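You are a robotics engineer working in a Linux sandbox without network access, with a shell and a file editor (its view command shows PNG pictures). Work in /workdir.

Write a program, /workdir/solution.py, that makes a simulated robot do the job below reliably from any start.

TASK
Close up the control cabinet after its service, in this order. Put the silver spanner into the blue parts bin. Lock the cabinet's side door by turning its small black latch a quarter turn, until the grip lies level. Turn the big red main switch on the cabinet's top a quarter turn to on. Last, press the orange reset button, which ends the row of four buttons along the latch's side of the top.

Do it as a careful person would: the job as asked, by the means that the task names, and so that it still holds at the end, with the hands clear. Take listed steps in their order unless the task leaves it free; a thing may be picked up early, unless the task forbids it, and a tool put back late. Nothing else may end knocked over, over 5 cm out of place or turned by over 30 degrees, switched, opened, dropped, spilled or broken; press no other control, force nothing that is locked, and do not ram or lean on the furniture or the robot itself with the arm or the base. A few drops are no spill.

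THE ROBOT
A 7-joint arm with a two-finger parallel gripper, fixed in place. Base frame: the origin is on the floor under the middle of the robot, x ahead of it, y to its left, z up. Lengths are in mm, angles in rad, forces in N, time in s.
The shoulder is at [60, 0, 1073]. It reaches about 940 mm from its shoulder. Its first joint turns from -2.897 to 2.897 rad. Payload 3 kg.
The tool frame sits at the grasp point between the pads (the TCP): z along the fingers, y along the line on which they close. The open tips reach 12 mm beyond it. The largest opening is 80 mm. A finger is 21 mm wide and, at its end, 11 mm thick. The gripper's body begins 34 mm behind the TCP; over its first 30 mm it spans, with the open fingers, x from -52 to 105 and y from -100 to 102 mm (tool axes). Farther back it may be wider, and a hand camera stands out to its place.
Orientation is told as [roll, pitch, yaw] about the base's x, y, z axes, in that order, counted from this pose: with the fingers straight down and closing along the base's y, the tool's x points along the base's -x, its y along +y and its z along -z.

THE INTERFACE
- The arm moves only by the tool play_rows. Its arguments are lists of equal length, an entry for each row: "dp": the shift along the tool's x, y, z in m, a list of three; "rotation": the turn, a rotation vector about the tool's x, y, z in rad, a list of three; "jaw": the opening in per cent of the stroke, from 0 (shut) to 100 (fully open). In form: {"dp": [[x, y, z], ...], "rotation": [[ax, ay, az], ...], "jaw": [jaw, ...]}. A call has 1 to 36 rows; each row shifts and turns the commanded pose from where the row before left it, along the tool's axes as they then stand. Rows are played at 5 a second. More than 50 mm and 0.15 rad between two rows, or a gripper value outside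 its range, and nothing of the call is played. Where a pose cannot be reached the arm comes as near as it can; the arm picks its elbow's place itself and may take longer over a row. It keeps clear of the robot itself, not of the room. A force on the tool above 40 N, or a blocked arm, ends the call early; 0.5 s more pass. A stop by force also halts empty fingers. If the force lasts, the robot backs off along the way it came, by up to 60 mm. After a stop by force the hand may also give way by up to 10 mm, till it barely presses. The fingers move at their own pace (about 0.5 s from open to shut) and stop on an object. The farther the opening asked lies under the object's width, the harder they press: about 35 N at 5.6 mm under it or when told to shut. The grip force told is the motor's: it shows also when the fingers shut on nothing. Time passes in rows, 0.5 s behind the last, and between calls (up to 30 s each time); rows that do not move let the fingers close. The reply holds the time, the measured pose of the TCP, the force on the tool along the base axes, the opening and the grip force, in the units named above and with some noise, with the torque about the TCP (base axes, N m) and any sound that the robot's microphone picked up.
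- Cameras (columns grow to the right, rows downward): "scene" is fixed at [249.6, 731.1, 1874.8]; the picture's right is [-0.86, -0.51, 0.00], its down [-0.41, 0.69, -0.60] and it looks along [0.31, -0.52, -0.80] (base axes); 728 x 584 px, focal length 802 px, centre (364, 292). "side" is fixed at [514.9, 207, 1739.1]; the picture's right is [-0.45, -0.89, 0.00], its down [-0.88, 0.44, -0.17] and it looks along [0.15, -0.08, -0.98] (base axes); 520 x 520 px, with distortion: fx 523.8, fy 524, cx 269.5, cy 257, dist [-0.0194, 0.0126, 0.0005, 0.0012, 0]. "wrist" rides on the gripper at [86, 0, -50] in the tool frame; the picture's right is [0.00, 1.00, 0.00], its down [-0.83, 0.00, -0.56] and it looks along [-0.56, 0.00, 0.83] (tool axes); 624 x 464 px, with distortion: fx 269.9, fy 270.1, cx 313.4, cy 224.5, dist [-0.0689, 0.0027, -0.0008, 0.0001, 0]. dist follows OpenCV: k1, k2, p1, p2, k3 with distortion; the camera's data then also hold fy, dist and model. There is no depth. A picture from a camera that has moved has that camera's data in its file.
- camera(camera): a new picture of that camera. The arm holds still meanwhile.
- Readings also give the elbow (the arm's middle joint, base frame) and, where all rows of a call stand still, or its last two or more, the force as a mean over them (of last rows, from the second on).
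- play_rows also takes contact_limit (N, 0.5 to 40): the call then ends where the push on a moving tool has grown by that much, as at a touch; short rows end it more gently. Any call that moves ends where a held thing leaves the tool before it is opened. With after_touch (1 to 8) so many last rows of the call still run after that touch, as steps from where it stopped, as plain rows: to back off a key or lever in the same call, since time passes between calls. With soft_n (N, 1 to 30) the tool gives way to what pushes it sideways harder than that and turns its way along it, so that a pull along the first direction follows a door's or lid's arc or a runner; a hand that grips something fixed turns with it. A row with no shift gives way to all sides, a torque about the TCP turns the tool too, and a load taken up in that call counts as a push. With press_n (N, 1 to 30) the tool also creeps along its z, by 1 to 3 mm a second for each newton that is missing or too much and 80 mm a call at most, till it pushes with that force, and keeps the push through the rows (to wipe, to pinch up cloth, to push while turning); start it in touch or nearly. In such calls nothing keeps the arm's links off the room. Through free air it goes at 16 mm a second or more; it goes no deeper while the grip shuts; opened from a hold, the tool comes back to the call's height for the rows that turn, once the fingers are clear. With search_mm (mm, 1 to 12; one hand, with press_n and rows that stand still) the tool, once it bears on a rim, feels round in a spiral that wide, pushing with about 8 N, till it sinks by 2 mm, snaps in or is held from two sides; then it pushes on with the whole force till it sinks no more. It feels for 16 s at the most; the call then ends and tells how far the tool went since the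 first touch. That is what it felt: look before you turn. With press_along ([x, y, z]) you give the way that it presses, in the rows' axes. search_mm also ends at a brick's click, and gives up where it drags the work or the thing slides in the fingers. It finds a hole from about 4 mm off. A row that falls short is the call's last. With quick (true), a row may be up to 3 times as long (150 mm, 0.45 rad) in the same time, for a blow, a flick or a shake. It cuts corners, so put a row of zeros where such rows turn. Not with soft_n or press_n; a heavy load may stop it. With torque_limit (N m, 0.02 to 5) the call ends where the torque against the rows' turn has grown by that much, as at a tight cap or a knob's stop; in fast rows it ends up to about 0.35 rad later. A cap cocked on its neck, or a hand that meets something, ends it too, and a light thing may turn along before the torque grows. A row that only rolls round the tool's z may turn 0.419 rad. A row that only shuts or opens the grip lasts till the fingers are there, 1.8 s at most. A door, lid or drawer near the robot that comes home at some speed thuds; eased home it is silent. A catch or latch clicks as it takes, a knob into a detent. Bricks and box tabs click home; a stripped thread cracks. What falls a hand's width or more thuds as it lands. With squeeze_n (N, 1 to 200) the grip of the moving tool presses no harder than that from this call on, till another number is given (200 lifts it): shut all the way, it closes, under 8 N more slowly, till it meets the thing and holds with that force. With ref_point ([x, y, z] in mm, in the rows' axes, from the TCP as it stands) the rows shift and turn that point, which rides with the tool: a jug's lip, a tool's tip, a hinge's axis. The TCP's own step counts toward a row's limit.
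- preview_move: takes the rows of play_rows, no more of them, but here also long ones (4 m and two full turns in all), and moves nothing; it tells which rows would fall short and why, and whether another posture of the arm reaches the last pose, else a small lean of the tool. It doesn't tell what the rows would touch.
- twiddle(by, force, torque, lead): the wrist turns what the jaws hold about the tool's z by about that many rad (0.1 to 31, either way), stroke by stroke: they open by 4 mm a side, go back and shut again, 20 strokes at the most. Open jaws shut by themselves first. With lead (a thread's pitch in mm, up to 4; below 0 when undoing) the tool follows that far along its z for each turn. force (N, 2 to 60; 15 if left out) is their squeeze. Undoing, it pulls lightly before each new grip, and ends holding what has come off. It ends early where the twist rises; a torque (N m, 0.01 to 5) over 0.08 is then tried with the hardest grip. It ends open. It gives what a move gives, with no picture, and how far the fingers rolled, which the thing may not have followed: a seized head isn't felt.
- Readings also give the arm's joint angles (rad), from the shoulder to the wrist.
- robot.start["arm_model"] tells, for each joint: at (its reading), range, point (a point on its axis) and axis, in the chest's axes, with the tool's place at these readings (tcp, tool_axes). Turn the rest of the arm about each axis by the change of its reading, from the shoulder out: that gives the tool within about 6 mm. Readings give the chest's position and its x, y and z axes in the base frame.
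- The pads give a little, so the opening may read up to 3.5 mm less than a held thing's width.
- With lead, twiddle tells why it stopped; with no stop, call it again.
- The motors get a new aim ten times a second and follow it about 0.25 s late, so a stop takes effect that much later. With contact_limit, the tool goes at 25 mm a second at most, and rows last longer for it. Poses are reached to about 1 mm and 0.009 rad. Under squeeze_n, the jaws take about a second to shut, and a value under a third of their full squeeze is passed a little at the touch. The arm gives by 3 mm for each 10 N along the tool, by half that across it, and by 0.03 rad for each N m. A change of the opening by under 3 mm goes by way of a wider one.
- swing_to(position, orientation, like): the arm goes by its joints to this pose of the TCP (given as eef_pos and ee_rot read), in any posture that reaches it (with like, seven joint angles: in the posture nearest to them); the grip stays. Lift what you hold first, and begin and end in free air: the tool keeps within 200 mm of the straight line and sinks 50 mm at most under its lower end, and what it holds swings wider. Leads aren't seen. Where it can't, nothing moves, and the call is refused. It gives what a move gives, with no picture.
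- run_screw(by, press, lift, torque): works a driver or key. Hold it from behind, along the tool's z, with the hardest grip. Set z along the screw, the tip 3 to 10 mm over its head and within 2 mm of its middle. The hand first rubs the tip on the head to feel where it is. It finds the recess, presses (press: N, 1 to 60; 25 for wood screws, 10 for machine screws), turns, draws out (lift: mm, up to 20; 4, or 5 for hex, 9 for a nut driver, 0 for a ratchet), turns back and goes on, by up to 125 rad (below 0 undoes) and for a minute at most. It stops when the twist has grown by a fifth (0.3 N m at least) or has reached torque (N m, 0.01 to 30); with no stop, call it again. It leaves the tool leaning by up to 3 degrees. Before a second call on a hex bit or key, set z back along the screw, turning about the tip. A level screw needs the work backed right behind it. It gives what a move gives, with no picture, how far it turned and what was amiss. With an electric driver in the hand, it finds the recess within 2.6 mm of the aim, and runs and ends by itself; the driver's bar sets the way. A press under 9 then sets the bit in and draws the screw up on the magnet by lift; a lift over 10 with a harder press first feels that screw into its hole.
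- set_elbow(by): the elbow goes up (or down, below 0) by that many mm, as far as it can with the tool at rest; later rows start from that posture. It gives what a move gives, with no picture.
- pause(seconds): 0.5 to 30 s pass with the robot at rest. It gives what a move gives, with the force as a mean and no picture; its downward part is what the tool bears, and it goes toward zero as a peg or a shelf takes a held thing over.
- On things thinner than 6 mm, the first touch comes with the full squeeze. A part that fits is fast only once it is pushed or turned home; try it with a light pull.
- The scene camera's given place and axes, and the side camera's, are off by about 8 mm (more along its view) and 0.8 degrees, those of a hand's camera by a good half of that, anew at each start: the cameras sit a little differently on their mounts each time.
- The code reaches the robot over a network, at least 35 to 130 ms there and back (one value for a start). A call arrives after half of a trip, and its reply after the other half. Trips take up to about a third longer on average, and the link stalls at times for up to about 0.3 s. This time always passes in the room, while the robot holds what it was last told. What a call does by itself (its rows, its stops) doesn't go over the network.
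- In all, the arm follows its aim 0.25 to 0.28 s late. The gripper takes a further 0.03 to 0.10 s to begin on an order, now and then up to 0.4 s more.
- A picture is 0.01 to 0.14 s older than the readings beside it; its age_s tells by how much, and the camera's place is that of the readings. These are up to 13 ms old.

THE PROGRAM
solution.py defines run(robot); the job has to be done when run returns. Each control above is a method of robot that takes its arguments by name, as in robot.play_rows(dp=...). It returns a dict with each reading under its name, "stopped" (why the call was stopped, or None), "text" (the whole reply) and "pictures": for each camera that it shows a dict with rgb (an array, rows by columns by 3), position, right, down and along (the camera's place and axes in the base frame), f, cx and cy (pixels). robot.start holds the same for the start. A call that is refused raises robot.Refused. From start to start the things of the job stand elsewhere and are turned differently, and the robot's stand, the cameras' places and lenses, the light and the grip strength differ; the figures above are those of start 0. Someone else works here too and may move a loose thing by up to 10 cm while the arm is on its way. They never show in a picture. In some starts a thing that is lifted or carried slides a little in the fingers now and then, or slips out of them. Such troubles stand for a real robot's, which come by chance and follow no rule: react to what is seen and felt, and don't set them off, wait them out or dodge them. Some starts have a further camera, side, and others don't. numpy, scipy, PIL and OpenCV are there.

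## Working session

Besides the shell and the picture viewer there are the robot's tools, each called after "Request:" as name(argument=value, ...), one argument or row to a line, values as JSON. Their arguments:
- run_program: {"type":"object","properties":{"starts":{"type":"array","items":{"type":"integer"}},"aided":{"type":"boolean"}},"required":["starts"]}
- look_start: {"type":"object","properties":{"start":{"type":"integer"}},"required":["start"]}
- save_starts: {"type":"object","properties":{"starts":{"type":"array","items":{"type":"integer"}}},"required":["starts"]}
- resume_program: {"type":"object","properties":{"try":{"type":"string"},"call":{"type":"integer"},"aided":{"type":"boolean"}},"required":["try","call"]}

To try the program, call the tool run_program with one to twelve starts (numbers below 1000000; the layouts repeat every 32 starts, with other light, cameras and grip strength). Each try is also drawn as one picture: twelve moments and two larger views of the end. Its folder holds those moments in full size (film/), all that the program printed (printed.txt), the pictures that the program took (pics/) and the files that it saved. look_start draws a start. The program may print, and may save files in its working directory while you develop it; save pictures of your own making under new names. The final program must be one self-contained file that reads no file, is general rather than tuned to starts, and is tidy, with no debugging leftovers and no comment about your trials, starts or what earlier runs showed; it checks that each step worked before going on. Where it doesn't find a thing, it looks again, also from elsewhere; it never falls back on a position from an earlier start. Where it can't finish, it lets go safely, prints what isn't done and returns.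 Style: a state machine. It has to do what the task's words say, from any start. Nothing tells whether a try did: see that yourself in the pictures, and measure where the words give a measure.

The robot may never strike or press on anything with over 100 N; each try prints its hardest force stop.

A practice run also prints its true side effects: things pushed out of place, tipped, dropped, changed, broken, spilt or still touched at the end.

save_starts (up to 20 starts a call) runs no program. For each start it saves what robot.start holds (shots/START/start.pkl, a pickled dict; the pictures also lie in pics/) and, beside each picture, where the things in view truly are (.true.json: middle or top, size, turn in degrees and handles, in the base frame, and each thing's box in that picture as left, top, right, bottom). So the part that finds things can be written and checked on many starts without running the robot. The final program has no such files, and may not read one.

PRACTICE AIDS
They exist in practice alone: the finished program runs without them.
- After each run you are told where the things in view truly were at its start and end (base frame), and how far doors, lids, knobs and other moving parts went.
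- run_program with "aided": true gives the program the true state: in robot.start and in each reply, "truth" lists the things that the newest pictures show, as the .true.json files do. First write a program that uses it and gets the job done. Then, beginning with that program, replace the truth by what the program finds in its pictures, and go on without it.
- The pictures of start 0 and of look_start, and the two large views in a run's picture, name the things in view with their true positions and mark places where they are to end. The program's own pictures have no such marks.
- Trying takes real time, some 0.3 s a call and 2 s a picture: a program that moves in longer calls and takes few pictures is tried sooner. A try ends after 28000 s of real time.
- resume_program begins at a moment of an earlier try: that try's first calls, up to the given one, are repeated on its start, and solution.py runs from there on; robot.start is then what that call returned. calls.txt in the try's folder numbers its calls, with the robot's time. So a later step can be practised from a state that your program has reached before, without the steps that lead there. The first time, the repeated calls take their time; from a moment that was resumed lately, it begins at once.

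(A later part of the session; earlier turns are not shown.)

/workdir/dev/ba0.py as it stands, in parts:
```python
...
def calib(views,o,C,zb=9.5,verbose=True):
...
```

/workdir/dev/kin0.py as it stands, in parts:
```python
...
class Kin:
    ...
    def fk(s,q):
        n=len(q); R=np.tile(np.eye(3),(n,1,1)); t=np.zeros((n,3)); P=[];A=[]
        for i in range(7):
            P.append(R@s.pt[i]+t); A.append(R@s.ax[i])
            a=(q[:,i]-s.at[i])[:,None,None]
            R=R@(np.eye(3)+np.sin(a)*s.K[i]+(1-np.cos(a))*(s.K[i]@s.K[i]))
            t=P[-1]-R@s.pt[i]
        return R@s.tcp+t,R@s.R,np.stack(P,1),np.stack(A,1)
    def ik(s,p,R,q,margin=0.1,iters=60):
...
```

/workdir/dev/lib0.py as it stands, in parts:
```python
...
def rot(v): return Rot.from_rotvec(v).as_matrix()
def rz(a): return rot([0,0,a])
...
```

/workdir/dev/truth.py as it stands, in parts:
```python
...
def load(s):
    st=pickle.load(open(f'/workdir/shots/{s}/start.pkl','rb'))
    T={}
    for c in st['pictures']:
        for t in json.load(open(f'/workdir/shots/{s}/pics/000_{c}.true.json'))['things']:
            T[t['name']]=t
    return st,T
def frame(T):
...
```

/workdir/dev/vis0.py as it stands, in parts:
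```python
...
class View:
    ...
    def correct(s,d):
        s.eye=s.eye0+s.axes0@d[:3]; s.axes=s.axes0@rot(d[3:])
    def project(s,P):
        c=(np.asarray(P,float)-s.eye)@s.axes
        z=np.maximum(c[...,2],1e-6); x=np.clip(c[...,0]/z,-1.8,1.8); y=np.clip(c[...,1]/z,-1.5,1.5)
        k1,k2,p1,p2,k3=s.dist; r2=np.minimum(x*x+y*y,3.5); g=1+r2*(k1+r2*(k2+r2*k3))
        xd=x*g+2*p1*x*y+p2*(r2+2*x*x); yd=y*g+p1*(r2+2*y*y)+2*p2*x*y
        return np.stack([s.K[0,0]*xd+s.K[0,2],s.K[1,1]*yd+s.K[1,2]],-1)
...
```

View /workdir/dev/v.jpg

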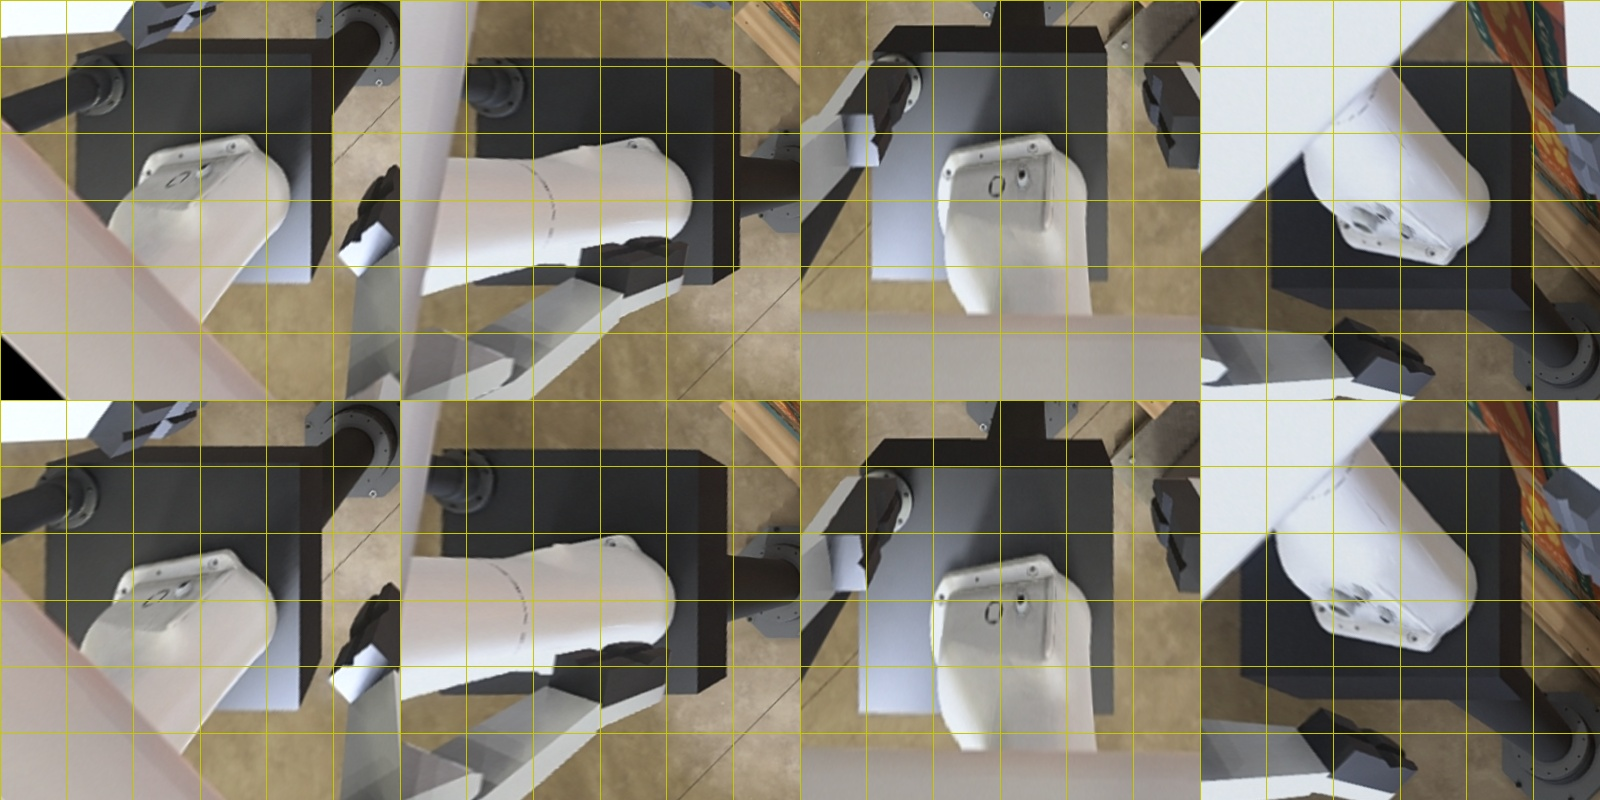

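```bash
cd /workdir; cat > dev/k2.py <<'E'
import sys; sys.path.insert(0,'/workdir/dev')
from kin0 import *; from truth import *; from vis0 import rot,rz
np.set_printoptions(suppress=True,linewidth=200,precision=2)
DOWN=np.diag([-1.,1,-1])
def spheres(K,q):
    x,Q,P,A=K.fk(q); W=P[:,4]; f=A[:,4]; b=A[:,5]; z=Q[:,:,2]
    S=[(W+b*t,52) for t in (0,40,75)]+[(W+b*80-f*60,42),(W+b*75-f*120,40),(W+b*45-f*180,45),(W-f*260,60)]+[(x-z*t,45) for t in(245,207,160,120)]
    return S
def clear(K,q,which=False):
    lo,hi=np.array([-195,-128,678]),np.array([165,215,738])
    D=[]
    for c,r in spheres(K,q):
        d=np.maximum(lo-c,c-hi); D.append(np.linalg.norm(np.maximum(d,0),axis=1)+np.minimum(d.max(1),0)-r)
    D=np.array(D)
    return (D.min(0),D.argmin(0)) if which else D.min(0)
if __name__=='__main__':
  st,T=load(9);K=Kin(st)
  print('stops',clear(K,np.array([[1.155,0.705,0.058,2.644,-1.932,1.682,0.18],[1.15,1.04,0.02,2.22,-1.98,1.63,0.1],[1.65,1.18,-0.38,2.18,-1.72,1.24,0.23],[1.68,1.19,-0.41,2.18,-1.7,1.21,1.66],[0.98,0.76,-0.02,2.52,-2.18,1.64,0.12],[0.72,0.77,0.18,2.54,-2.28,1.77,1.78]]),True))
  seen=set()
  for s in range(32):
    st,T=load(s); o,a,_=frame(T); C=rz(a); o=np.append(o,730)
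    key=tuple((o/10).round())
    if key in seen: continue
    seen.add(key)
    K=Kin(st); rng=np.random.default_rng(0)
    R=C@rot([0,-np.pi/2,0])@DOWN@rz(np.pi); p=o+C@[-166,-26,-130]
    q=rng.uniform(K.lim[:,0],K.lim[:,1],(1500,7)); q[:,1]=abs(q[:,1]);
    q,e=K.ik(p,R,q,0.05); q=q[(e<1)&(q[:,1]>0)&(q[:,3]>.47)&(abs(q[:,2])<1.5)]
    c=clear(K,q); out=[]
    for lo in (-1,-.6,-.4,-.2,0,.2,.4):
        sel=(q[:,2]>=lo)&(q[:,2]<max(lo+.2,-.6))&(q[:,4]<0)
        out.append('%4d'%c[sel].max() if sel.any() else '   -')
    i=c.argmax(); print('%2d'%s,' '.join(out),'best',round(c[i]),q[i], 'q5+', c[q[:,4]>0].max().round() if (q[:,4]>0).any() else None)
E
python3 dev/k2.py
```

```text
stops (array([3.94, 9.1 , 6.34, 9.07, 5.29, 4.41]), array([7, 2, 2, 2, 7, 7]))
 0   27   57   71   73   73   72   68 best 73 [ 0.78  1.31  0.    1.86 -1.58  1.57  0.03] q5+ None
 1   45   72   74   74   74   74    - best 75 [ 0.26  1.35  0.25  2.14 -2.81  1.97 -0.13] q5+ 75.0
 2   53   86   87   86   83   78   66 best 88 [ 0.93  1.37 -0.32  2.04 -1.58  1.25  0.25] q5+ None
 3   50   50   44   36   27   16    - best 50 [ 2.41  1.58 -0.6   1.93 -1.75  0.99  0.41] q5+ 10.0
 4   64   81   88   90   90   89   85 best 91 [ 1.56  1.34  0.04  1.74 -1.57  1.61 -0.06] q5+ None
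 5   88  108  120  125  126  126  123 best 127 [ 1.56  1.4   0.16  1.57 -1.59  1.73 -0.17] q5+ None
 8   59   72   78   77   77   77   77 best 78 [ 1.26  1.36 -0.28  1.89 -1.98  1.36  0.2 ] q5+ None
 9    2   21   27   27   27   27    - best 28 [-0.27  1.68  0.52  2.16  2.81  2.09 -0.71] q5+ 28.0
10   81   96   96   92   85   76   59 best 97 [ 1.03  1.5  -0.49  2.07 -1.57  1.04  0.37] q5+ None
12    1    8   10   10    7    1   -9 best 10 [ 1.66  1.34 -0.25  1.97 -1.57  1.32  0.15] q5+ None
14   63   89  101  106  106  105  102 best 107 [ 0.77  1.34  0.01  1.72 -1.58  1.58 -0.08] q5+ None
15  -16  -14  -14  -16  -19  -22  -20 best -14 [ 1.76  1.43 -0.42  2.02 -1.57  1.14  0.27] q5+ None
17   60   60   56   50   40   30    - best 60 [ 0.28  1.62 -0.6   2.04 -1.57  0.91  0.42] q5+ 32.0
19   34   68   79   79   78   75   69 best 80 [ 0.84  1.31 -0.15  1.97 -1.57  1.42  0.13] q5+ None
25   14   34   45   49   49   49   46 best 50 [ 0.75  1.32  0.13  1.85 -1.57  1.7   0.03] q5+ None
27  104  106  105   98   91   82    - best 107 [ 2.08  1.46 -0.46  1.76 -1.96  1.17  0.22] q5+ None
28  184  180  171  162  155    -    - best 184 [ 0.56  1.68 -0.69  1.81 -2.    1.01  0.55] q5+ 148.0
31  137  161  161  161  161    -    - best 161 [-0.52  1.68  0.63  1.9   2.66  1.65 -0.76] q5+ 161.0
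```

```bash
cd /workdir; cat > dev/k3.py <<'E'
from k2 import *
for s in (15,12,9,25,3):
    st,T=load(s); o,a,_=frame(T); C=rz(a); o=np.append(o,730)
    K=Kin(st); rng=np.random.default_rng(0); print('start',s)
    for al in (-30,-20,-10,0,10,20,30,40):
        out=[]
        for ph in (0,22,45,68,90):
            R=C@rot([np.radians(ph),0,0])@rot([0,-np.pi/2+np.radians(al),0])@DOWN@rz(np.pi); p=o+C@[-166,-26,-130]
            q=rng.uniform(K.lim[:,0],K.lim[:,1],(200,7)); q[:,1]=abs(q[:,1]); q[:,4]=-abs(q[:,4]);q[:,2]*=.4;q[:,0]=np.arctan2(p[1],p[0]-260)-q[:,2];q[:,6]=np.radians(ph)
            q,e=K.ik(p,R,q,0.05,40); q=q[(e<1)&(q[:,1]>0)&(q[:,3]>.47)&(abs(q[:,2])<1.5)&(q[:,4]<0)]
            c=clear(K,q); out.append('%4d(%5.2f)'%(c.max(),q[c.argmax(),2]) if len(q) else '   -')
        print('  ',al,' '.join(out))
E
cd dev; python3 k3.py
```

```text
start 15
   -30    4( 0.19)   23(-0.26)   44(-0.14)   60(-0.04)   59( 0.14)
   -20   18( 0.40)    6(-0.20)   21(-0.07)   25(-0.03)   27(-0.04)
   -10   -4( 0.45)   -2( 0.50)   -2( 0.54)   -2(-0.22)    0(-0.24)
   0  -14(-0.42)  -14(-0.42)  -14(-0.42)  -14(-0.42)  -14(-0.42)
   10    6(-0.58)    5(-0.62)    0(-0.64)   -4(-0.06)  -10( 0.34)
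   20   28(-0.60)   -2(-0.65)  -21(-0.02)    1(-0.36)   -8(-0.15)
   30   31(-0.88)   -8( 0.16)  -21( 0.18)   -5(-0.21)    0( 0.04)
   40   44( 0.42)    5( 0.38)    3(-0.14)    6(-0.19)   10(-0.13)
start 12
   -30   29(-0.16)   57(-0.09)   81(-0.02)   99( 0.01)  102(-0.00)
   -20   21(-0.13)   41(-0.08)   60(-0.05)   69( 0.12)   69( 0.13)
   -10   11(-0.17)   22(-0.10)   31(-0.07)   36(-0.06)   37(-0.06)
   0   10(-0.26)   10(-0.26)   10(-0.26)   10(-0.25)   10(-0.25)
   10   11(-0.38)    4(-0.46)   -2(-0.49)   -8(-0.48)  -11(-0.43)
   20   23(-0.55)   23(-0.71)   10(-0.75)  -11(-0.68)  -28(-0.57)
   30   57(-0.75)   32(-0.25)   -8(-0.30)  -11(-0.57)  -28( 0.13)
   40   79(-0.38)   19(-0.32)  -33(-0.09)  -25( 0.02)  -30( 0.02)
start 9
   -30   49( 0.18)   39( 0.27)   34( 0.43)   37(-0.03)   41(-0.03)
   -20   40( 0.26)   41( 0.40)   32( 0.49)   21( 0.57)   24(-0.23)
   -10   22( 0.29)   22( 0.38)   20( 0.44)   17( 0.48)   21(-0.32)
   0   27( 0.38)   27( 0.38)   27( 0.38)   27( 0.38)   27( 0.38)
   10   16( 0.26)   14(-0.07)   20( 0.29)   31(-0.07)   31( 0.22)
   20   15( 0.26)   10( 0.31)   13( 0.15)   27(-0.62)   37( 0.05)
   30   32( 0.01)   28(-0.32)   28(-0.10)   35(-0.52)   44(-0.12)
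   40   57(-0.72)   53(-0.22)   53(-0.46)   55(-0.39)   53(-0.28)
start 25
   -30    -    -  108( 0.24)  131( 0.39)  143( 0.45)
   -20   52( 0.30)   72( 0.27)   93( 0.31)  107( 0.36)  112( 0.40)
   -10   49( 0.15)   60( 0.21)   70( 0.24)   77( 0.29)   79( 0.30)
   0   49( 0.14)   49( 0.14)   49( 0.14)   49( 0.13)   49( 0.13)
   10   56( 0.09)   49( 0.00)   41(-0.05)   35(-0.07)   29(-0.05)
   20   69( 0.01)   62(-0.19)   51(-0.30)   37(-0.31)   23(-0.24)
   30   92(-0.10)   81(-0.33)   41( 0.40)   24( 0.28)   23(-0.33)
   40  132(-0.82)   76( 0.58)   31( 0.60)    9( 0.41)   26(-0.36)
start 3
   -30   38( 0.11)   53(-0.06)   68(-0.04)   84(-0.02)   90(-0.18)
   -20   34(-0.19)   45(-0.15)   56(-0.23)   64(-0.35)   71(-0.40)
   -10   35(-0.51)   40(-0.50)   46(-0.49)   52(-0.49)   58(-0.52)
   0   50(-0.60)   50(-0.60)   50(-0.60)   50(-0.60)   50(-0.60)
   10   62(-0.75)   53(-0.74)   48(-0.71)   51(-0.64)   34(-0.42)
   20   64(-0.71)   42(-0.09)   25(-0.59)   26(-0.67)   20(-0.34)
   30   77(-0.59)   44( 0.03)   15(-0.31)    7(-0.61)   20(-0.32)
   40   95(-0.33)    -   15(-0.68)    3(-0.59)    -
```

```bash
cd /workdir; cat > dev/ba1.py <<'E'
import sys,pickle; sys.path.insert(0,'/workdir/dev')
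from ba0 import *
np.set_printoptions(suppress=True,linewidth=200,precision=2)
PL=[(s*58.3,v,18.7,13) for s in(-1,1) for v in(-36,8,58,108)]+[(0,-55,34,7)]
def plate_edges(PL):
    P=[];N=[]
    for u,v,a,b in PL:
        for s in(-1,1):
            for t in(-.5,.5):
                P+=[(u+s*a,v+t*b,0.5),(u+t*a,v+s*b,0.5)];N+=[(s,0,0),(0,s,0)]
    return np.array(P),np.array(N,float)
def measure(v,P,N,reach):
    T=np.cross([0,0,1.],N)
    px=v.project(P); t=v.project(P+T)-px; sc=np.linalg.norm(t,axis=1); t/=sc[:,None]; n=t[:,::-1]*[1,-1]
    n*=np.sign(((v.project(P+N)-px)*n).sum(1))[:,None]
    st=np.arange(-reach-1,reach+1.01,.25)
    m=(px[:,None,None]+n[:,None,None]*st[:,None,None]+(t*sc[:,None])[:,None,None]*np.arange(-3,3.1,1.5)[:,None]).astype(np.float32)
    g=v.rgb.astype(np.float32).mean(2)
    pr=cv2.remap(g,m[...,0].reshape(len(P),-1),m[...,1].reshape(len(P),-1),cv2.INTER_CUBIC).reshape(m.shape[:3]).mean(2)
    d=pr[:,8:]-pr[:,:-8]; i=d[:,1:-1].argmax(1)+1; k=np.arange(len(P))
    a,b,c=d[k,i-1],d[k,i],d[k,i+1]
    off=st[4+i]+.25*np.clip((a-c)/(2*(a-2*b+c)-1e-6),-1,1)
    H,W=g.shape
    ok=(b>15)&(b>=a)&(b>=c)&(px[:,0]>8)&(px[:,0]<W-8)&(px[:,1]>8)&(px[:,1]<H-8)
    return ok,px+n*off[:,None],n
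def calib2(V,o,C,x,show=True):
    P,N=plate_edges(PL); x=np.append(x,0)
    def place(x):
        for v in V: v.correct(x[:6]*[1,1,1,1e-3,1e-3,1e-3])
        Cc=C@rz(x[9]*1e-3); return o+x[6:9]+(P+N*x[10])@Cc.T,N@Cc.T
    for reach in(4,2,1.5):
        Q,M=place(x); obs=[measure(v,Q,M,reach) for v in V]
        def f(x):
            Q,M=place(x)
            return np.concatenate([((v.project(Q)-p)*n).sum(1)[ok] for v,(ok,p,n) in zip(V,obs)]+[x[:3]/4*.3,x[3:6]/8*.3,x[6:]/30*.3])
        x=least_squares(f,x,loss='cauchy',f_scale=.3).x; r=f(x)[:-11]
    if show: print(len(r),x,'med',np.median(abs(r)).round(2))
    Q,M=place(x)
    e=np.array([np.where(ok,((p-v.project(Q))*n).sum(1)/((v.project(Q+M)-v.project(Q))*n).sum(1),np.nan) for v,(ok,p,n) in zip(V,obs)])
    return x,e
def getrun(R,tags=None):
    L=pickle.load(open(R+'/log.pkl','rb'))
    return {t:View(r['pictures'][c]) for t,c,r in L if c=='wrist'}
if __name__=='__main__':
    o=np.array([617,264,730.]);C=np.eye(3)
    A=getrun('runs/004_start9');B=getrun('runs/007_start9')
    for V in([B[k] for k in('v1','v2','v3')],[B[k] for k in('v1','v2','v3','v4')],[A[k] for k in 'abcd'],[A[k] for k in 'abcd']+[B[k] for k in('v1','v2','v3','v4')]):
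        x=calib(V,o,C,verbose=False); x,e=calib2(V,o,C,x)
    print(np.nanmedian(e,0).reshape(9,2,2,2).mean(2).reshape(9,4))
    pickle.dump(x,open('dev/x9.pkl','wb'))
E
python3 dev/ba1.py
```

```text
199 [ 1.34  5.81  8.37  1.59 -2.27  0.29 -0.46  1.   -1.2  -4.09  0.4 ] med 0.17
230 [-0.02  3.92  7.66 -5.92  2.28 -6.52 -0.05  0.94  0.27  3.76  0.37] med 0.26
232 [ 0.07  1.08 10.97 -3.24  1.66 -3.55 -1.24  0.29 -5.46 -0.59  0.37] med 0.18
454 [-0.15  5.34  6.93 -2.24  3.16  0.37 -0.43  1.13  0.36 -2.77  0.39] med 0.27
[[ 0.15 -0.   -0.41  0.08]
 [ 0.3   0.06 -0.43  0.09]
 [ 0.21  0.04 -0.42 -0.01]
 [ 0.25  0.15 -0.52 -0.05]
 [-0.71 -0.09  0.22  0.02]
 [-0.48 -0.04  0.21 -0.01]
 [-0.39  0.    0.25 -0.15]
 [-0.38  0.27  0.2  -0.58]
 [ 1.4  -1.49  1.19  0.6 ]]
```

```bash
cd /workdir; ls; ls dev runs; cat dev/lib0.py dev/kin0.py
```

```text
dev
pics
runs
shots
solution.py
start0
dev:
ba0.py
ba1.py
e1.py
e2.py
e3.py
e4.py
g1.py
g2.py
g3.py
k1.py
k2.py
k3.py
kin0.py
lib0.py
m_scene.jpg
m_side.jpg
m_wrist.jpg
mont.py
truth.py
v.jpg
v2.jpg
vis0.py
x9.pkl

runs:
003_start9
004_start9
005_start9
006_start16
007_start9
008_start9
009_start28
import warnings; warnings.simplefilter('ignore')
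import numpy as np, cv2, pickle
from scipy.spatial.transform import Rotation as Rot
DOWN=np.diag([-1.,1.,-1.])
def rot(v): return Rot.from_rotvec(v).as_matrix()
def rz(a): return rot([0,0,a])
def pose_of(r): return np.array(r['eef_pos'],float), Rot.from_euler('xyz',r['ee_rot']).as_matrix()@DOWN
def rpy(R): return Rot.from_matrix(R@DOWN).as_euler('xyz').tolist()
class Arm:
    def __init__(s,robot):
        s.r=robot; s.last=robot.start; s.jaw=100 if robot.start['opening']>70 else 0; s.log=[]
    def pose(s): return pose_of(s.last)
    def rows(s,p,R,step=40,turn=0.12,start=None):
        p0,R0=start or s.pose()
        w=Rot.from_matrix(R0.T@R).as_rotvec()
        n=int(max(1,np.ceil(np.linalg.norm(p-p0)/step),np.ceil(np.linalg.norm(w)/turn)))
        dp=[((R0@rot(w*k/n)).T@(p-p0)/n/1000).tolist() for k in range(n)]
        return dp,[(w/n).tolist()]*n
    def move(s,p,R=None,jaw=None,step=40,turn=0.12,show=True,**kw):
        if R is None: R=s.pose()[1]
        if jaw is not None: s.jaw=jaw
        p=np.array(p,float)
        dp,ro=s.rows(p,R,step,turn)
        dp=dp+[[0,0,0]];ro=ro+[[0,0,0]]
        for i in range(0,len(dp),36):
            s.last=s.r.play_rows(dp=dp[i:i+36],rotation=ro[i:i+36],jaw=[s.jaw]*len(dp[i:i+36]),**kw)
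            if s.last['stopped']: break
        q,Q=s.pose()
        if show: print('move',p.round(1),'err',(q-p).round(1),round(Rot.from_matrix(Q.T@R).magnitude(),4),'stop',str(s.last['stopped'])[:40],'F',s.last['ft_force'],'T',s.last['ft_torque'],'open',s.last['opening'],'q',np.round(s.last['joint angles'],2).tolist(),'t',s.last['time_s'])
        return s.last
    def grip(s,jaw,**kw):
        s.jaw=jaw
        s.last=s.r.play_rows(dp=[[0,0,0]]*2,rotation=[[0,0,0]]*2,jaw=[jaw]*2,**kw)
        print('grip',jaw,s.last['opening'],s.last['grip_force'],s.last['ft_force'],s.last['stopped'])
        return s.last
    def shot(s,cam='wrist',tag=''):
        r=s.r.camera(camera=cam); r['pose']=s.last
        s.log.append((tag,cam,r)); return r
    def save(s,name='log.pkl'): pickle.dump(s.log,open(name,'wb'))
def truth(r): return {t['name']:t for t in r.get('truth',[])}
def cab(T):
    o=np.array(T['main switch']['pivot'],float); o[2]=730
    u=T['cabinet latch']['axis']; a=np.round(np.arctan2(u[1],u[0])/(np.pi/4))*np.pi/4
    return o,rz(a)
def swing(A,K,p,R,seed):
    q,e=K.ik(np.array(p,float),R,[seed],0.1)
    A.last=A.r.swing_to(position=list(map(float,p)),orientation=rpy(R),like=q[0].tolist())
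    x,Q=A.pose()
    print('swing',np.round(p,1),'ik',q[0].round(2),e.round(1),'err',(x-p).round(1),round(Rot.from_matrix(Q.T@R).magnitude(),4),A.last['stopped'],A.last['joint angles'],A.last['time_s'])
def extra(r):
    skip=('mean f','time_s','eef_pos','ee_rot','ft_','opening','grip_force','joint','elbow','chest')
    t=[l for l in r['text'].split('\n') if not l.startswith(skip)]
    if t: print('   TEXT',t)
import numpy as np
from scipy.spatial.transform import Rotation as Rot
class Kin:
    def __init__(s,start):
        m=start['arm_model']; ch=np.array(start['chest position'])
        s.at=np.array(m['at']); s.lim=np.array(m['range'])
        s.pt=np.array(m['point'])+ch; s.ax=np.array(m['axis']); s.ax/=np.linalg.norm(s.ax,axis=1)[:,None]
        s.tcp=np.array(m['tcp'])+ch; s.R=np.array(m['tool_axes']).T
        s.K=[np.cross(np.eye(3),a) for a in s.ax]
    def fk(s,q):
        n=len(q); R=np.tile(np.eye(3),(n,1,1)); t=np.zeros((n,3)); P=[];A=[]
        for i in range(7):
            P.append(R@s.pt[i]+t); A.append(R@s.ax[i])
            a=(q[:,i]-s.at[i])[:,None,None]
            R=R@(np.eye(3)+np.sin(a)*s.K[i]+(1-np.cos(a))*(s.K[i]@s.K[i]))
            t=P[-1]-R@s.pt[i]
        return R@s.tcp+t,R@s.R,np.stack(P,1),np.stack(A,1)
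    def ik(s,p,R,q,margin=0.1,iters=60):
        q=np.array(q,float); lo,hi=s.lim[:,0]+margin,s.lim[:,1]-margin
        for it in range(iters):
            x,Q,P,A=s.fk(q)
            e=np.concatenate([(p-x)/300,Rot.from_matrix(R@Q.transpose(0,2,1)).as_rotvec()],1)
            J=np.concatenate([np.cross(A,x[:,None]-P)/300,A],2)
            g=(J@e[...,None])[...,0]
            J=J*~(((q<=lo)&(g<0))|((q>=hi)&(g>0)))[...,None]
            d=(J@np.linalg.solve(J.transpose(0,2,1)@J+np.eye(6)*(1e-4+0.05*(e*e).sum(1))[:,None,None],e[...,None]))[...,0]
            q=np.clip(q+d,lo,hi)
        return q,np.linalg.norm(e,axis=1)*300
```

```bash
cd /workdir; cat dev/vis0.py dev/ba0.py dev/ba1.py dev/truth.py dev/k2.py dev/mont.py
```

```text
import numpy as np, cv2
from scipy.spatial.transform import Rotation as Rot
from scipy.optimize import least_squares
def rot(v): return Rot.from_rotvec(v).as_matrix()
def rz(a): return rot([0,0,a])
class View:
    def __init__(s,pic):
        s.rgb=np.ascontiguousarray(pic['rgb'])
        s.eye0=np.array(pic['position'],float)
        u,_,vt=np.linalg.svd(np.column_stack([pic['right'],pic['down'],pic['along']]))
        s.axes0=u@vt
        s.K=np.array([[pic['f'],0,pic['cx']],[0,pic.get('fy',pic['f']),pic['cy']],[0,0,1.]])
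        s.dist=np.array(pic.get('dist',np.zeros(5)),float)
        s.correct(np.zeros(6))
    def correct(s,d):
        s.eye=s.eye0+s.axes0@d[:3]; s.axes=s.axes0@rot(d[3:])
    def project(s,P):
        c=(np.asarray(P,float)-s.eye)@s.axes
        z=np.maximum(c[...,2],1e-6); x=np.clip(c[...,0]/z,-1.8,1.8); y=np.clip(c[...,1]/z,-1.5,1.5)
        k1,k2,p1,p2,k3=s.dist; r2=np.minimum(x*x+y*y,3.5); g=1+r2*(k1+r2*(k2+r2*k3))
        xd=x*g+2*p1*x*y+p2*(r2+2*x*x); yd=y*g+p1*(r2+2*y*y)+2*p2*x*y
        return np.stack([s.K[0,0]*xd+s.K[0,2],s.K[1,1]*yd+s.K[1,2]],-1)
    def rays(s,px):
        n=cv2.undistortPointsIter(np.asarray(px,float).reshape(-1,1,2),s.K,s.dist,None,None,(3,30,1e-9))[:,0]
        return np.column_stack([n,np.ones(len(n))])@s.axes.T
    def on_plane(s,px,z):
        d=s.rays(px); return s.eye+d*((z-s.eye[2])/d[:,2])[:,None]
    def sample(s,P,img=None):
        m=s.project(P).astype(np.float32)
        return cv2.remap(s.rgb if img is None else img,m[...,0],m[...,1],cv2.INTER_CUBIC)
def blobs(rgb):
    hsv=cv2.cvtColor(cv2.GaussianBlur(rgb,(0,0),0.7),cv2.COLOR_RGB2HSV_FULL).astype(float)
    h,s,v=hsv[...,0]*360/256,hsv[...,1]/255,hsv[...,2]/255
    masks={'green':(h>135)&(h<190)&(s>0.3)&(v>0.2),
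           'yellow':(h>30)&(h<64)&(s>0.55)&(v>0.45),
           'red':((h>335)|(h<8))&(s>0.42)&(v>0.3)}
    out={}
    for k,m in masks.items():
        n,lab,st,c=cv2.connectedComponentsWithStats(m.astype(np.uint8))
        ok=[i for i in range(1,n) if st[i,4]>=12 and st[i,4]>0.45*st[i,2]*st[i,3] and st[i,4]<12000]
        out[k]=(c[ok].reshape(-1,2),st[ok,4])
    return out,masks
import sys,pickle; sys.path.insert(0,'/workdir/dev')
from vis0 import *
BT=[('red',-95,8),('red',95,8),('yellow',-95,58),('yellow',95,58),('green',-95,108),('green',95,108)]
def calib(views,o,C,zb=9.5,verbose=True):
    obs=[]
    for v in views:
        b,_=blobs(v.rgb)
        for k,u,w in BT:
            P=o+C@[u,w,zb]; px=v.project(P)
            if not len(b[k][0]): continue
            d=np.linalg.norm(b[k][0]-px,axis=1); i=d.argmin()
            if d[i]<12 and 15<px[0]<v.rgb.shape[1]-15 and 15<px[1]<v.rgb.shape[0]-15: obs.append((v,np.array([u,w,zb]),b[k][0][i]))
    def f(x):
        for v in views: v.correct(x[:6]*[1,1,1,1e-3,1e-3,1e-3])
        Cc=C@rz(x[9]*1e-3)
        r=[v.project(o+x[6:9]+Cc@P)-px for v,P,px in obs]
        return np.concatenate(r+[x[:3]/4*.3,x[3:6]/8*.3,x[6:]/30*.3])
    s=least_squares(f,np.zeros(10),loss='soft_l1',f_scale=0.5); r=f(s.x)
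    if verbose: print(len(obs),'x',s.x.round(2),'rms',np.sqrt(np.mean(r[:-10]**2)).round(2))
    return s.x
if __name__=='__main__':
    L=pickle.load(open('runs/004_start9/log.pkl','rb'))
    V=[View(r['pictures'][c]) for t,c,r in L if c=='wrist'][:6]
    o=np.array([617,264,730.]);C=np.eye(3)
    calib(V[:3],o,C); x=calib(V,o,C)
    from mont import mont
    g=np.stack(np.meshgrid(np.arange(-190,170,.6),np.arange(260,-100,-.6)),-1)
    ims=[]
    for v in V[:4]:
        P=np.concatenate([g,np.zeros(g.shape[:2]+(1,))+3],-1)+o+x[6:9]
        im=v.sample(P)[...,::-1].copy()
        for a in range(-150,200,50):
            cv2.line(im,(int((a+190)/.6),0),(int((a+190)/.6),12),(0,0,255),1);cv2.putText(im,str(a),(int((a+190)/.6),24),0,.4,(0,0,255))
        for a in range(-50,300,50):
            cv2.line(im,(0,int((260-a)/.6)),(12,int((260-a)/.6)),(0,0,255),1);cv2.putText(im,str(a),(14,int((260-a)/.6)),0,.4,(0,0,255))
        ims.append(im)
    cv2.imwrite('dev/v.jpg',mont(ims,2))
import sys,pickle; sys.path.insert(0,'/workdir/dev')
from ba0 import *
np.set_printoptions(suppress=True,linewidth=200,precision=2)
PL=[(s*58.3,v,18.7,13) for s in(-1,1) for v in(-36,8,58,108)]+[(0,-55,34,7)]
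def plate_edges(PL):
    P=[];N=[]
    for u,v,a,b in PL:
        for s in(-1,1):
            for t in(-.5,.5):
                P+=[(u+s*a,v+t*b,0.5),(u+t*a,v+s*b,0.5)];N+=[(s,0,0),(0,s,0)]
    return np.array(P),np.array(N,float)
def measure(v,P,N,reach):
    T=np.cross([0,0,1.],N)
    px=v.project(P); t=v.project(P+T)-px; sc=np.linalg.norm(t,axis=1); t/=sc[:,None]; n=t[:,::-1]*[1,-1]
    n*=np.sign(((v.project(P+N)-px)*n).sum(1))[:,None]
    st=np.arange(-reach-1,reach+1.01,.25)
    m=(px[:,None,None]+n[:,None,None]*st[:,None,None]+(t*sc[:,None])[:,None,None]*np.arange(-3,3.1,1.5)[:,None]).astype(np.float32)
    g=v.rgb.astype(np.float32).mean(2)
    pr=cv2.remap(g,m[...,0].reshape(len(P),-1),m[...,1].reshape(len(P),-1),cv2.INTER_CUBIC).reshape(m.shape[:3]).mean(2)
    d=pr[:,8:]-pr[:,:-8]; i=d[:,1:-1].argmax(1)+1; k=np.arange(len(P))
    a,b,c=d[k,i-1],d[k,i],d[k,i+1]
    off=st[4+i]+.25*np.clip((a-c)/(2*(a-2*b+c)-1e-6),-1,1)
    H,W=g.shape
    ok=(b>15)&(b>=a)&(b>=c)&(px[:,0]>8)&(px[:,0]<W-8)&(px[:,1]>8)&(px[:,1]<H-8)
    return ok,px+n*off[:,None],n
def calib2(V,o,C,x,show=True):
    P,N=plate_edges(PL); x=np.append(x,0)
    def place(x):
        for v in V: v.correct(x[:6]*[1,1,1,1e-3,1e-3,1e-3])
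        Cc=C@rz(x[9]*1e-3); return o+x[6:9]+(P+N*x[10])@Cc.T,N@Cc.T
    for reach in(4,2,1.5):
        Q,M=place(x); obs=[measure(v,Q,M,reach) for v in V]
        def f(x):
            Q,M=place(x)
            return np.concatenate([((v.project(Q)-p)*n).sum(1)[ok] for v,(ok,p,n) in zip(V,obs)]+[x[:3]/4*.3,x[3:6]/8*.3,x[6:]/30*.3])
        x=least_squares(f,x,loss='cauchy',f_scale=.3).x; r=f(x)[:-11]
    if show: print(len(r),x,'med',np.median(abs(r)).round(2))
    Q,M=place(x)
    e=np.array([np.where(ok,((p-v.project(Q))*n).sum(1)/((v.project(Q+M)-v.project(Q))*n).sum(1),np.nan) for v,(ok,p,n) in zip(V,obs)])
    return x,e
def getrun(R,tags=None):
    L=pickle.load(open(R+'/log.pkl','rb'))
    return {t:View(r['pictures'][c]) for t,c,r in L if c=='wrist'}
if __name__=='__main__':
    o=np.array([617,264,730.]);C=np.eye(3)
    A=getrun('runs/004_start9');B=getrun('runs/007_start9')
    for V in([B[k] for k in('v1','v2','v3')],[B[k] for k in('v1','v2','v3','v4')],[A[k] for k in 'abcd'],[A[k] for k in 'abcd']+[B[k] for k in('v1','v2','v3','v4')]):
        x=calib(V,o,C,verbose=False); x,e=calib2(V,o,C,x)
    print(np.nanmedian(e,0).reshape(9,2,2,2).mean(2).reshape(9,4))
    pickle.dump(x,open('dev/x9.pkl','wb'))
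import pickle,json,numpy as np,os,glob
def load(s):
    st=pickle.load(open(f'/workdir/shots/{s}/start.pkl','rb'))
    T={}
    for c in st['pictures']:
        for t in json.load(open(f'/workdir/shots/{s}/pics/000_{c}.true.json'))['things']:
            T[t['name']]=t
    return st,T
def frame(T):
    o=np.array(T['main switch']['pivot'][:2])
    if 'cabinet latch' in T:
        u=np.array(T['cabinet latch']['axis'][:2]);u/=np.linalg.norm(u)
        a=np.arctan2(u[1],u[0])
    else:
        d=np.array(T['reset button']['centre'][:2])-o
        a=np.arctan2(d[1],d[0])-np.arctan2(-36,-95); a=np.round(a/(np.pi/4))*np.pi/4
    R=np.array([[np.cos(a),-np.sin(a)],[np.sin(a),np.cos(a)]])
    return o,a,R
def starts(): return sorted(int(os.path.basename(p)) for p in glob.glob('/workdir/shots/*'))
if __name__=='__main__':
  for s in starts():
    st,T=load(s);o,a,R=frame(T)
    L=lambda p:(np.array(p[:2])-o)@R
    sp=T.get('spanner');b=T['parts bin']
    by=np.radians(b['yaw'])-a
    B=np.array([[np.cos(by),-np.sin(by)],[np.sin(by),np.cos(by)]])
    if sp:
        q=np.abs((L(sp['centre'])-L(b['centre']))@B)-[75,117.5]
        d=np.linalg.norm(np.maximum(q,0))
    print(s,'yaw',round(np.degrees(a)),'robot',L([0,0]).round(),'sp',L(sp['centre']).round() if sp else None,sp and round((sp['yaw']-np.degrees(a)+180)%360-180),'bin',L(b['centre']).round(),round((np.degrees(by)+180)%360-180),'gap',round(d),'binreach',round(np.hypot(b['centre'][0]-60,b['centre'][1])),'z',T['main switch']['pivot'][2],st['chest position'][2],'side' in st['pictures'], T['main switch']['now'],T.get('cabinet latch',{}).get('now'))
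import sys; sys.path.insert(0,'/workdir/dev')
from kin0 import *; from truth import *; from vis0 import rot,rz
np.set_printoptions(suppress=True,linewidth=200,precision=2)
DOWN=np.diag([-1.,1,-1])
def spheres(K,q):
    x,Q,P,A=K.fk(q); W=P[:,4]; f=A[:,4]; b=A[:,5]; z=Q[:,:,2]
    S=[(W+b*t,52) for t in (0,40,75)]+[(W+b*80-f*60,42),(W+b*75-f*120,40),(W+b*45-f*180,45),(W-f*260,60)]+[(x-z*t,45) for t in(245,207,160,120)]
    return S
def clear(K,q,which=False):
    lo,hi=np.array([-195,-128,678]),np.array([165,215,738])
    D=[]
    for c,r in spheres(K,q):
        d=np.maximum(lo-c,c-hi); D.append(np.linalg.norm(np.maximum(d,0),axis=1)+np.minimum(d.max(1),0)-r)
    D=np.array(D)
    return (D.min(0),D.argmin(0)) if which else D.min(0)
if __name__=='__main__':
  st,T=load(9);K=Kin(st)
  print('stops',clear(K,np.array([[1.155,0.705,0.058,2.644,-1.932,1.682,0.18],[1.15,1.04,0.02,2.22,-1.98,1.63,0.1],[1.65,1.18,-0.38,2.18,-1.72,1.24,0.23],[1.68,1.19,-0.41,2.18,-1.7,1.21,1.66],[0.98,0.76,-0.02,2.52,-2.18,1.64,0.12],[0.72,0.77,0.18,2.54,-2.28,1.77,1.78]]),True))
  seen=set()
  for s in range(32):
    st,T=load(s); o,a,_=frame(T); C=rz(a); o=np.append(o,730)
    key=tuple((o/10).round())
    if key in seen: continue
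    seen.add(key)
    K=Kin(st); rng=np.random.default_rng(0)
    R=C@rot([0,-np.pi/2,0])@DOWN@rz(np.pi); p=o+C@[-166,-26,-130]
    q=rng.uniform(K.lim[:,0],K.lim[:,1],(1500,7)); q[:,1]=abs(q[:,1]);
    q,e=K.ik(p,R,q,0.05); q=q[(e<1)&(q[:,1]>0)&(q[:,3]>.47)&(abs(q[:,2])<1.5)]
    c=clear(K,q); out=[]
    for lo in (-1,-.6,-.4,-.2,0,.2,.4):
        sel=(q[:,2]>=lo)&(q[:,2]<max(lo+.2,-.6))&(q[:,4]<0)
        out.append('%4d'%c[sel].max() if sel.any() else '   -')
    i=c.argmax(); print('%2d'%s,' '.join(out),'best',round(c[i]),q[i], 'q5+', c[q[:,4]>0].max().round() if (q[:,4]>0).any() else None)
import pickle,cv2,numpy as np,sys,json
def mont(ims,cols,w=None):
    H=max(i.shape[0] for i in ims);W=max(i.shape[1] for i in ims)
    rows=(len(ims)+cols-1)//cols
    o=np.zeros((rows*H,cols*W,3),np.uint8)
    for k,i in enumerate(ims):
        o[k//cols*H:k//cols*H+i.shape[0],k%cols*W:k%cols*W+i.shape[1]]=i
    if w: o=cv2.resize(o,(w,int(o.shape[0]*w/o.shape[1])),interpolation=cv2.INTER_AREA)
    return o
if __name__=='__main__':
  for cam in ['scene','wrist','side']:
    ims=[]
    for s in range(20):
        st=pickle.load(open(f'shots/{s}/start.pkl','rb'))
        if cam in st['pictures']:
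            im=st['pictures'][cam]['rgb'][...,::-1].copy()
            cv2.putText(im,str(s),(10,40),0,1.3,(0,255,255),3)
            ims.append(im)
    cv2.imwrite(f'dev/m_{cam}.jpg',mont(ims,5,2000))
```

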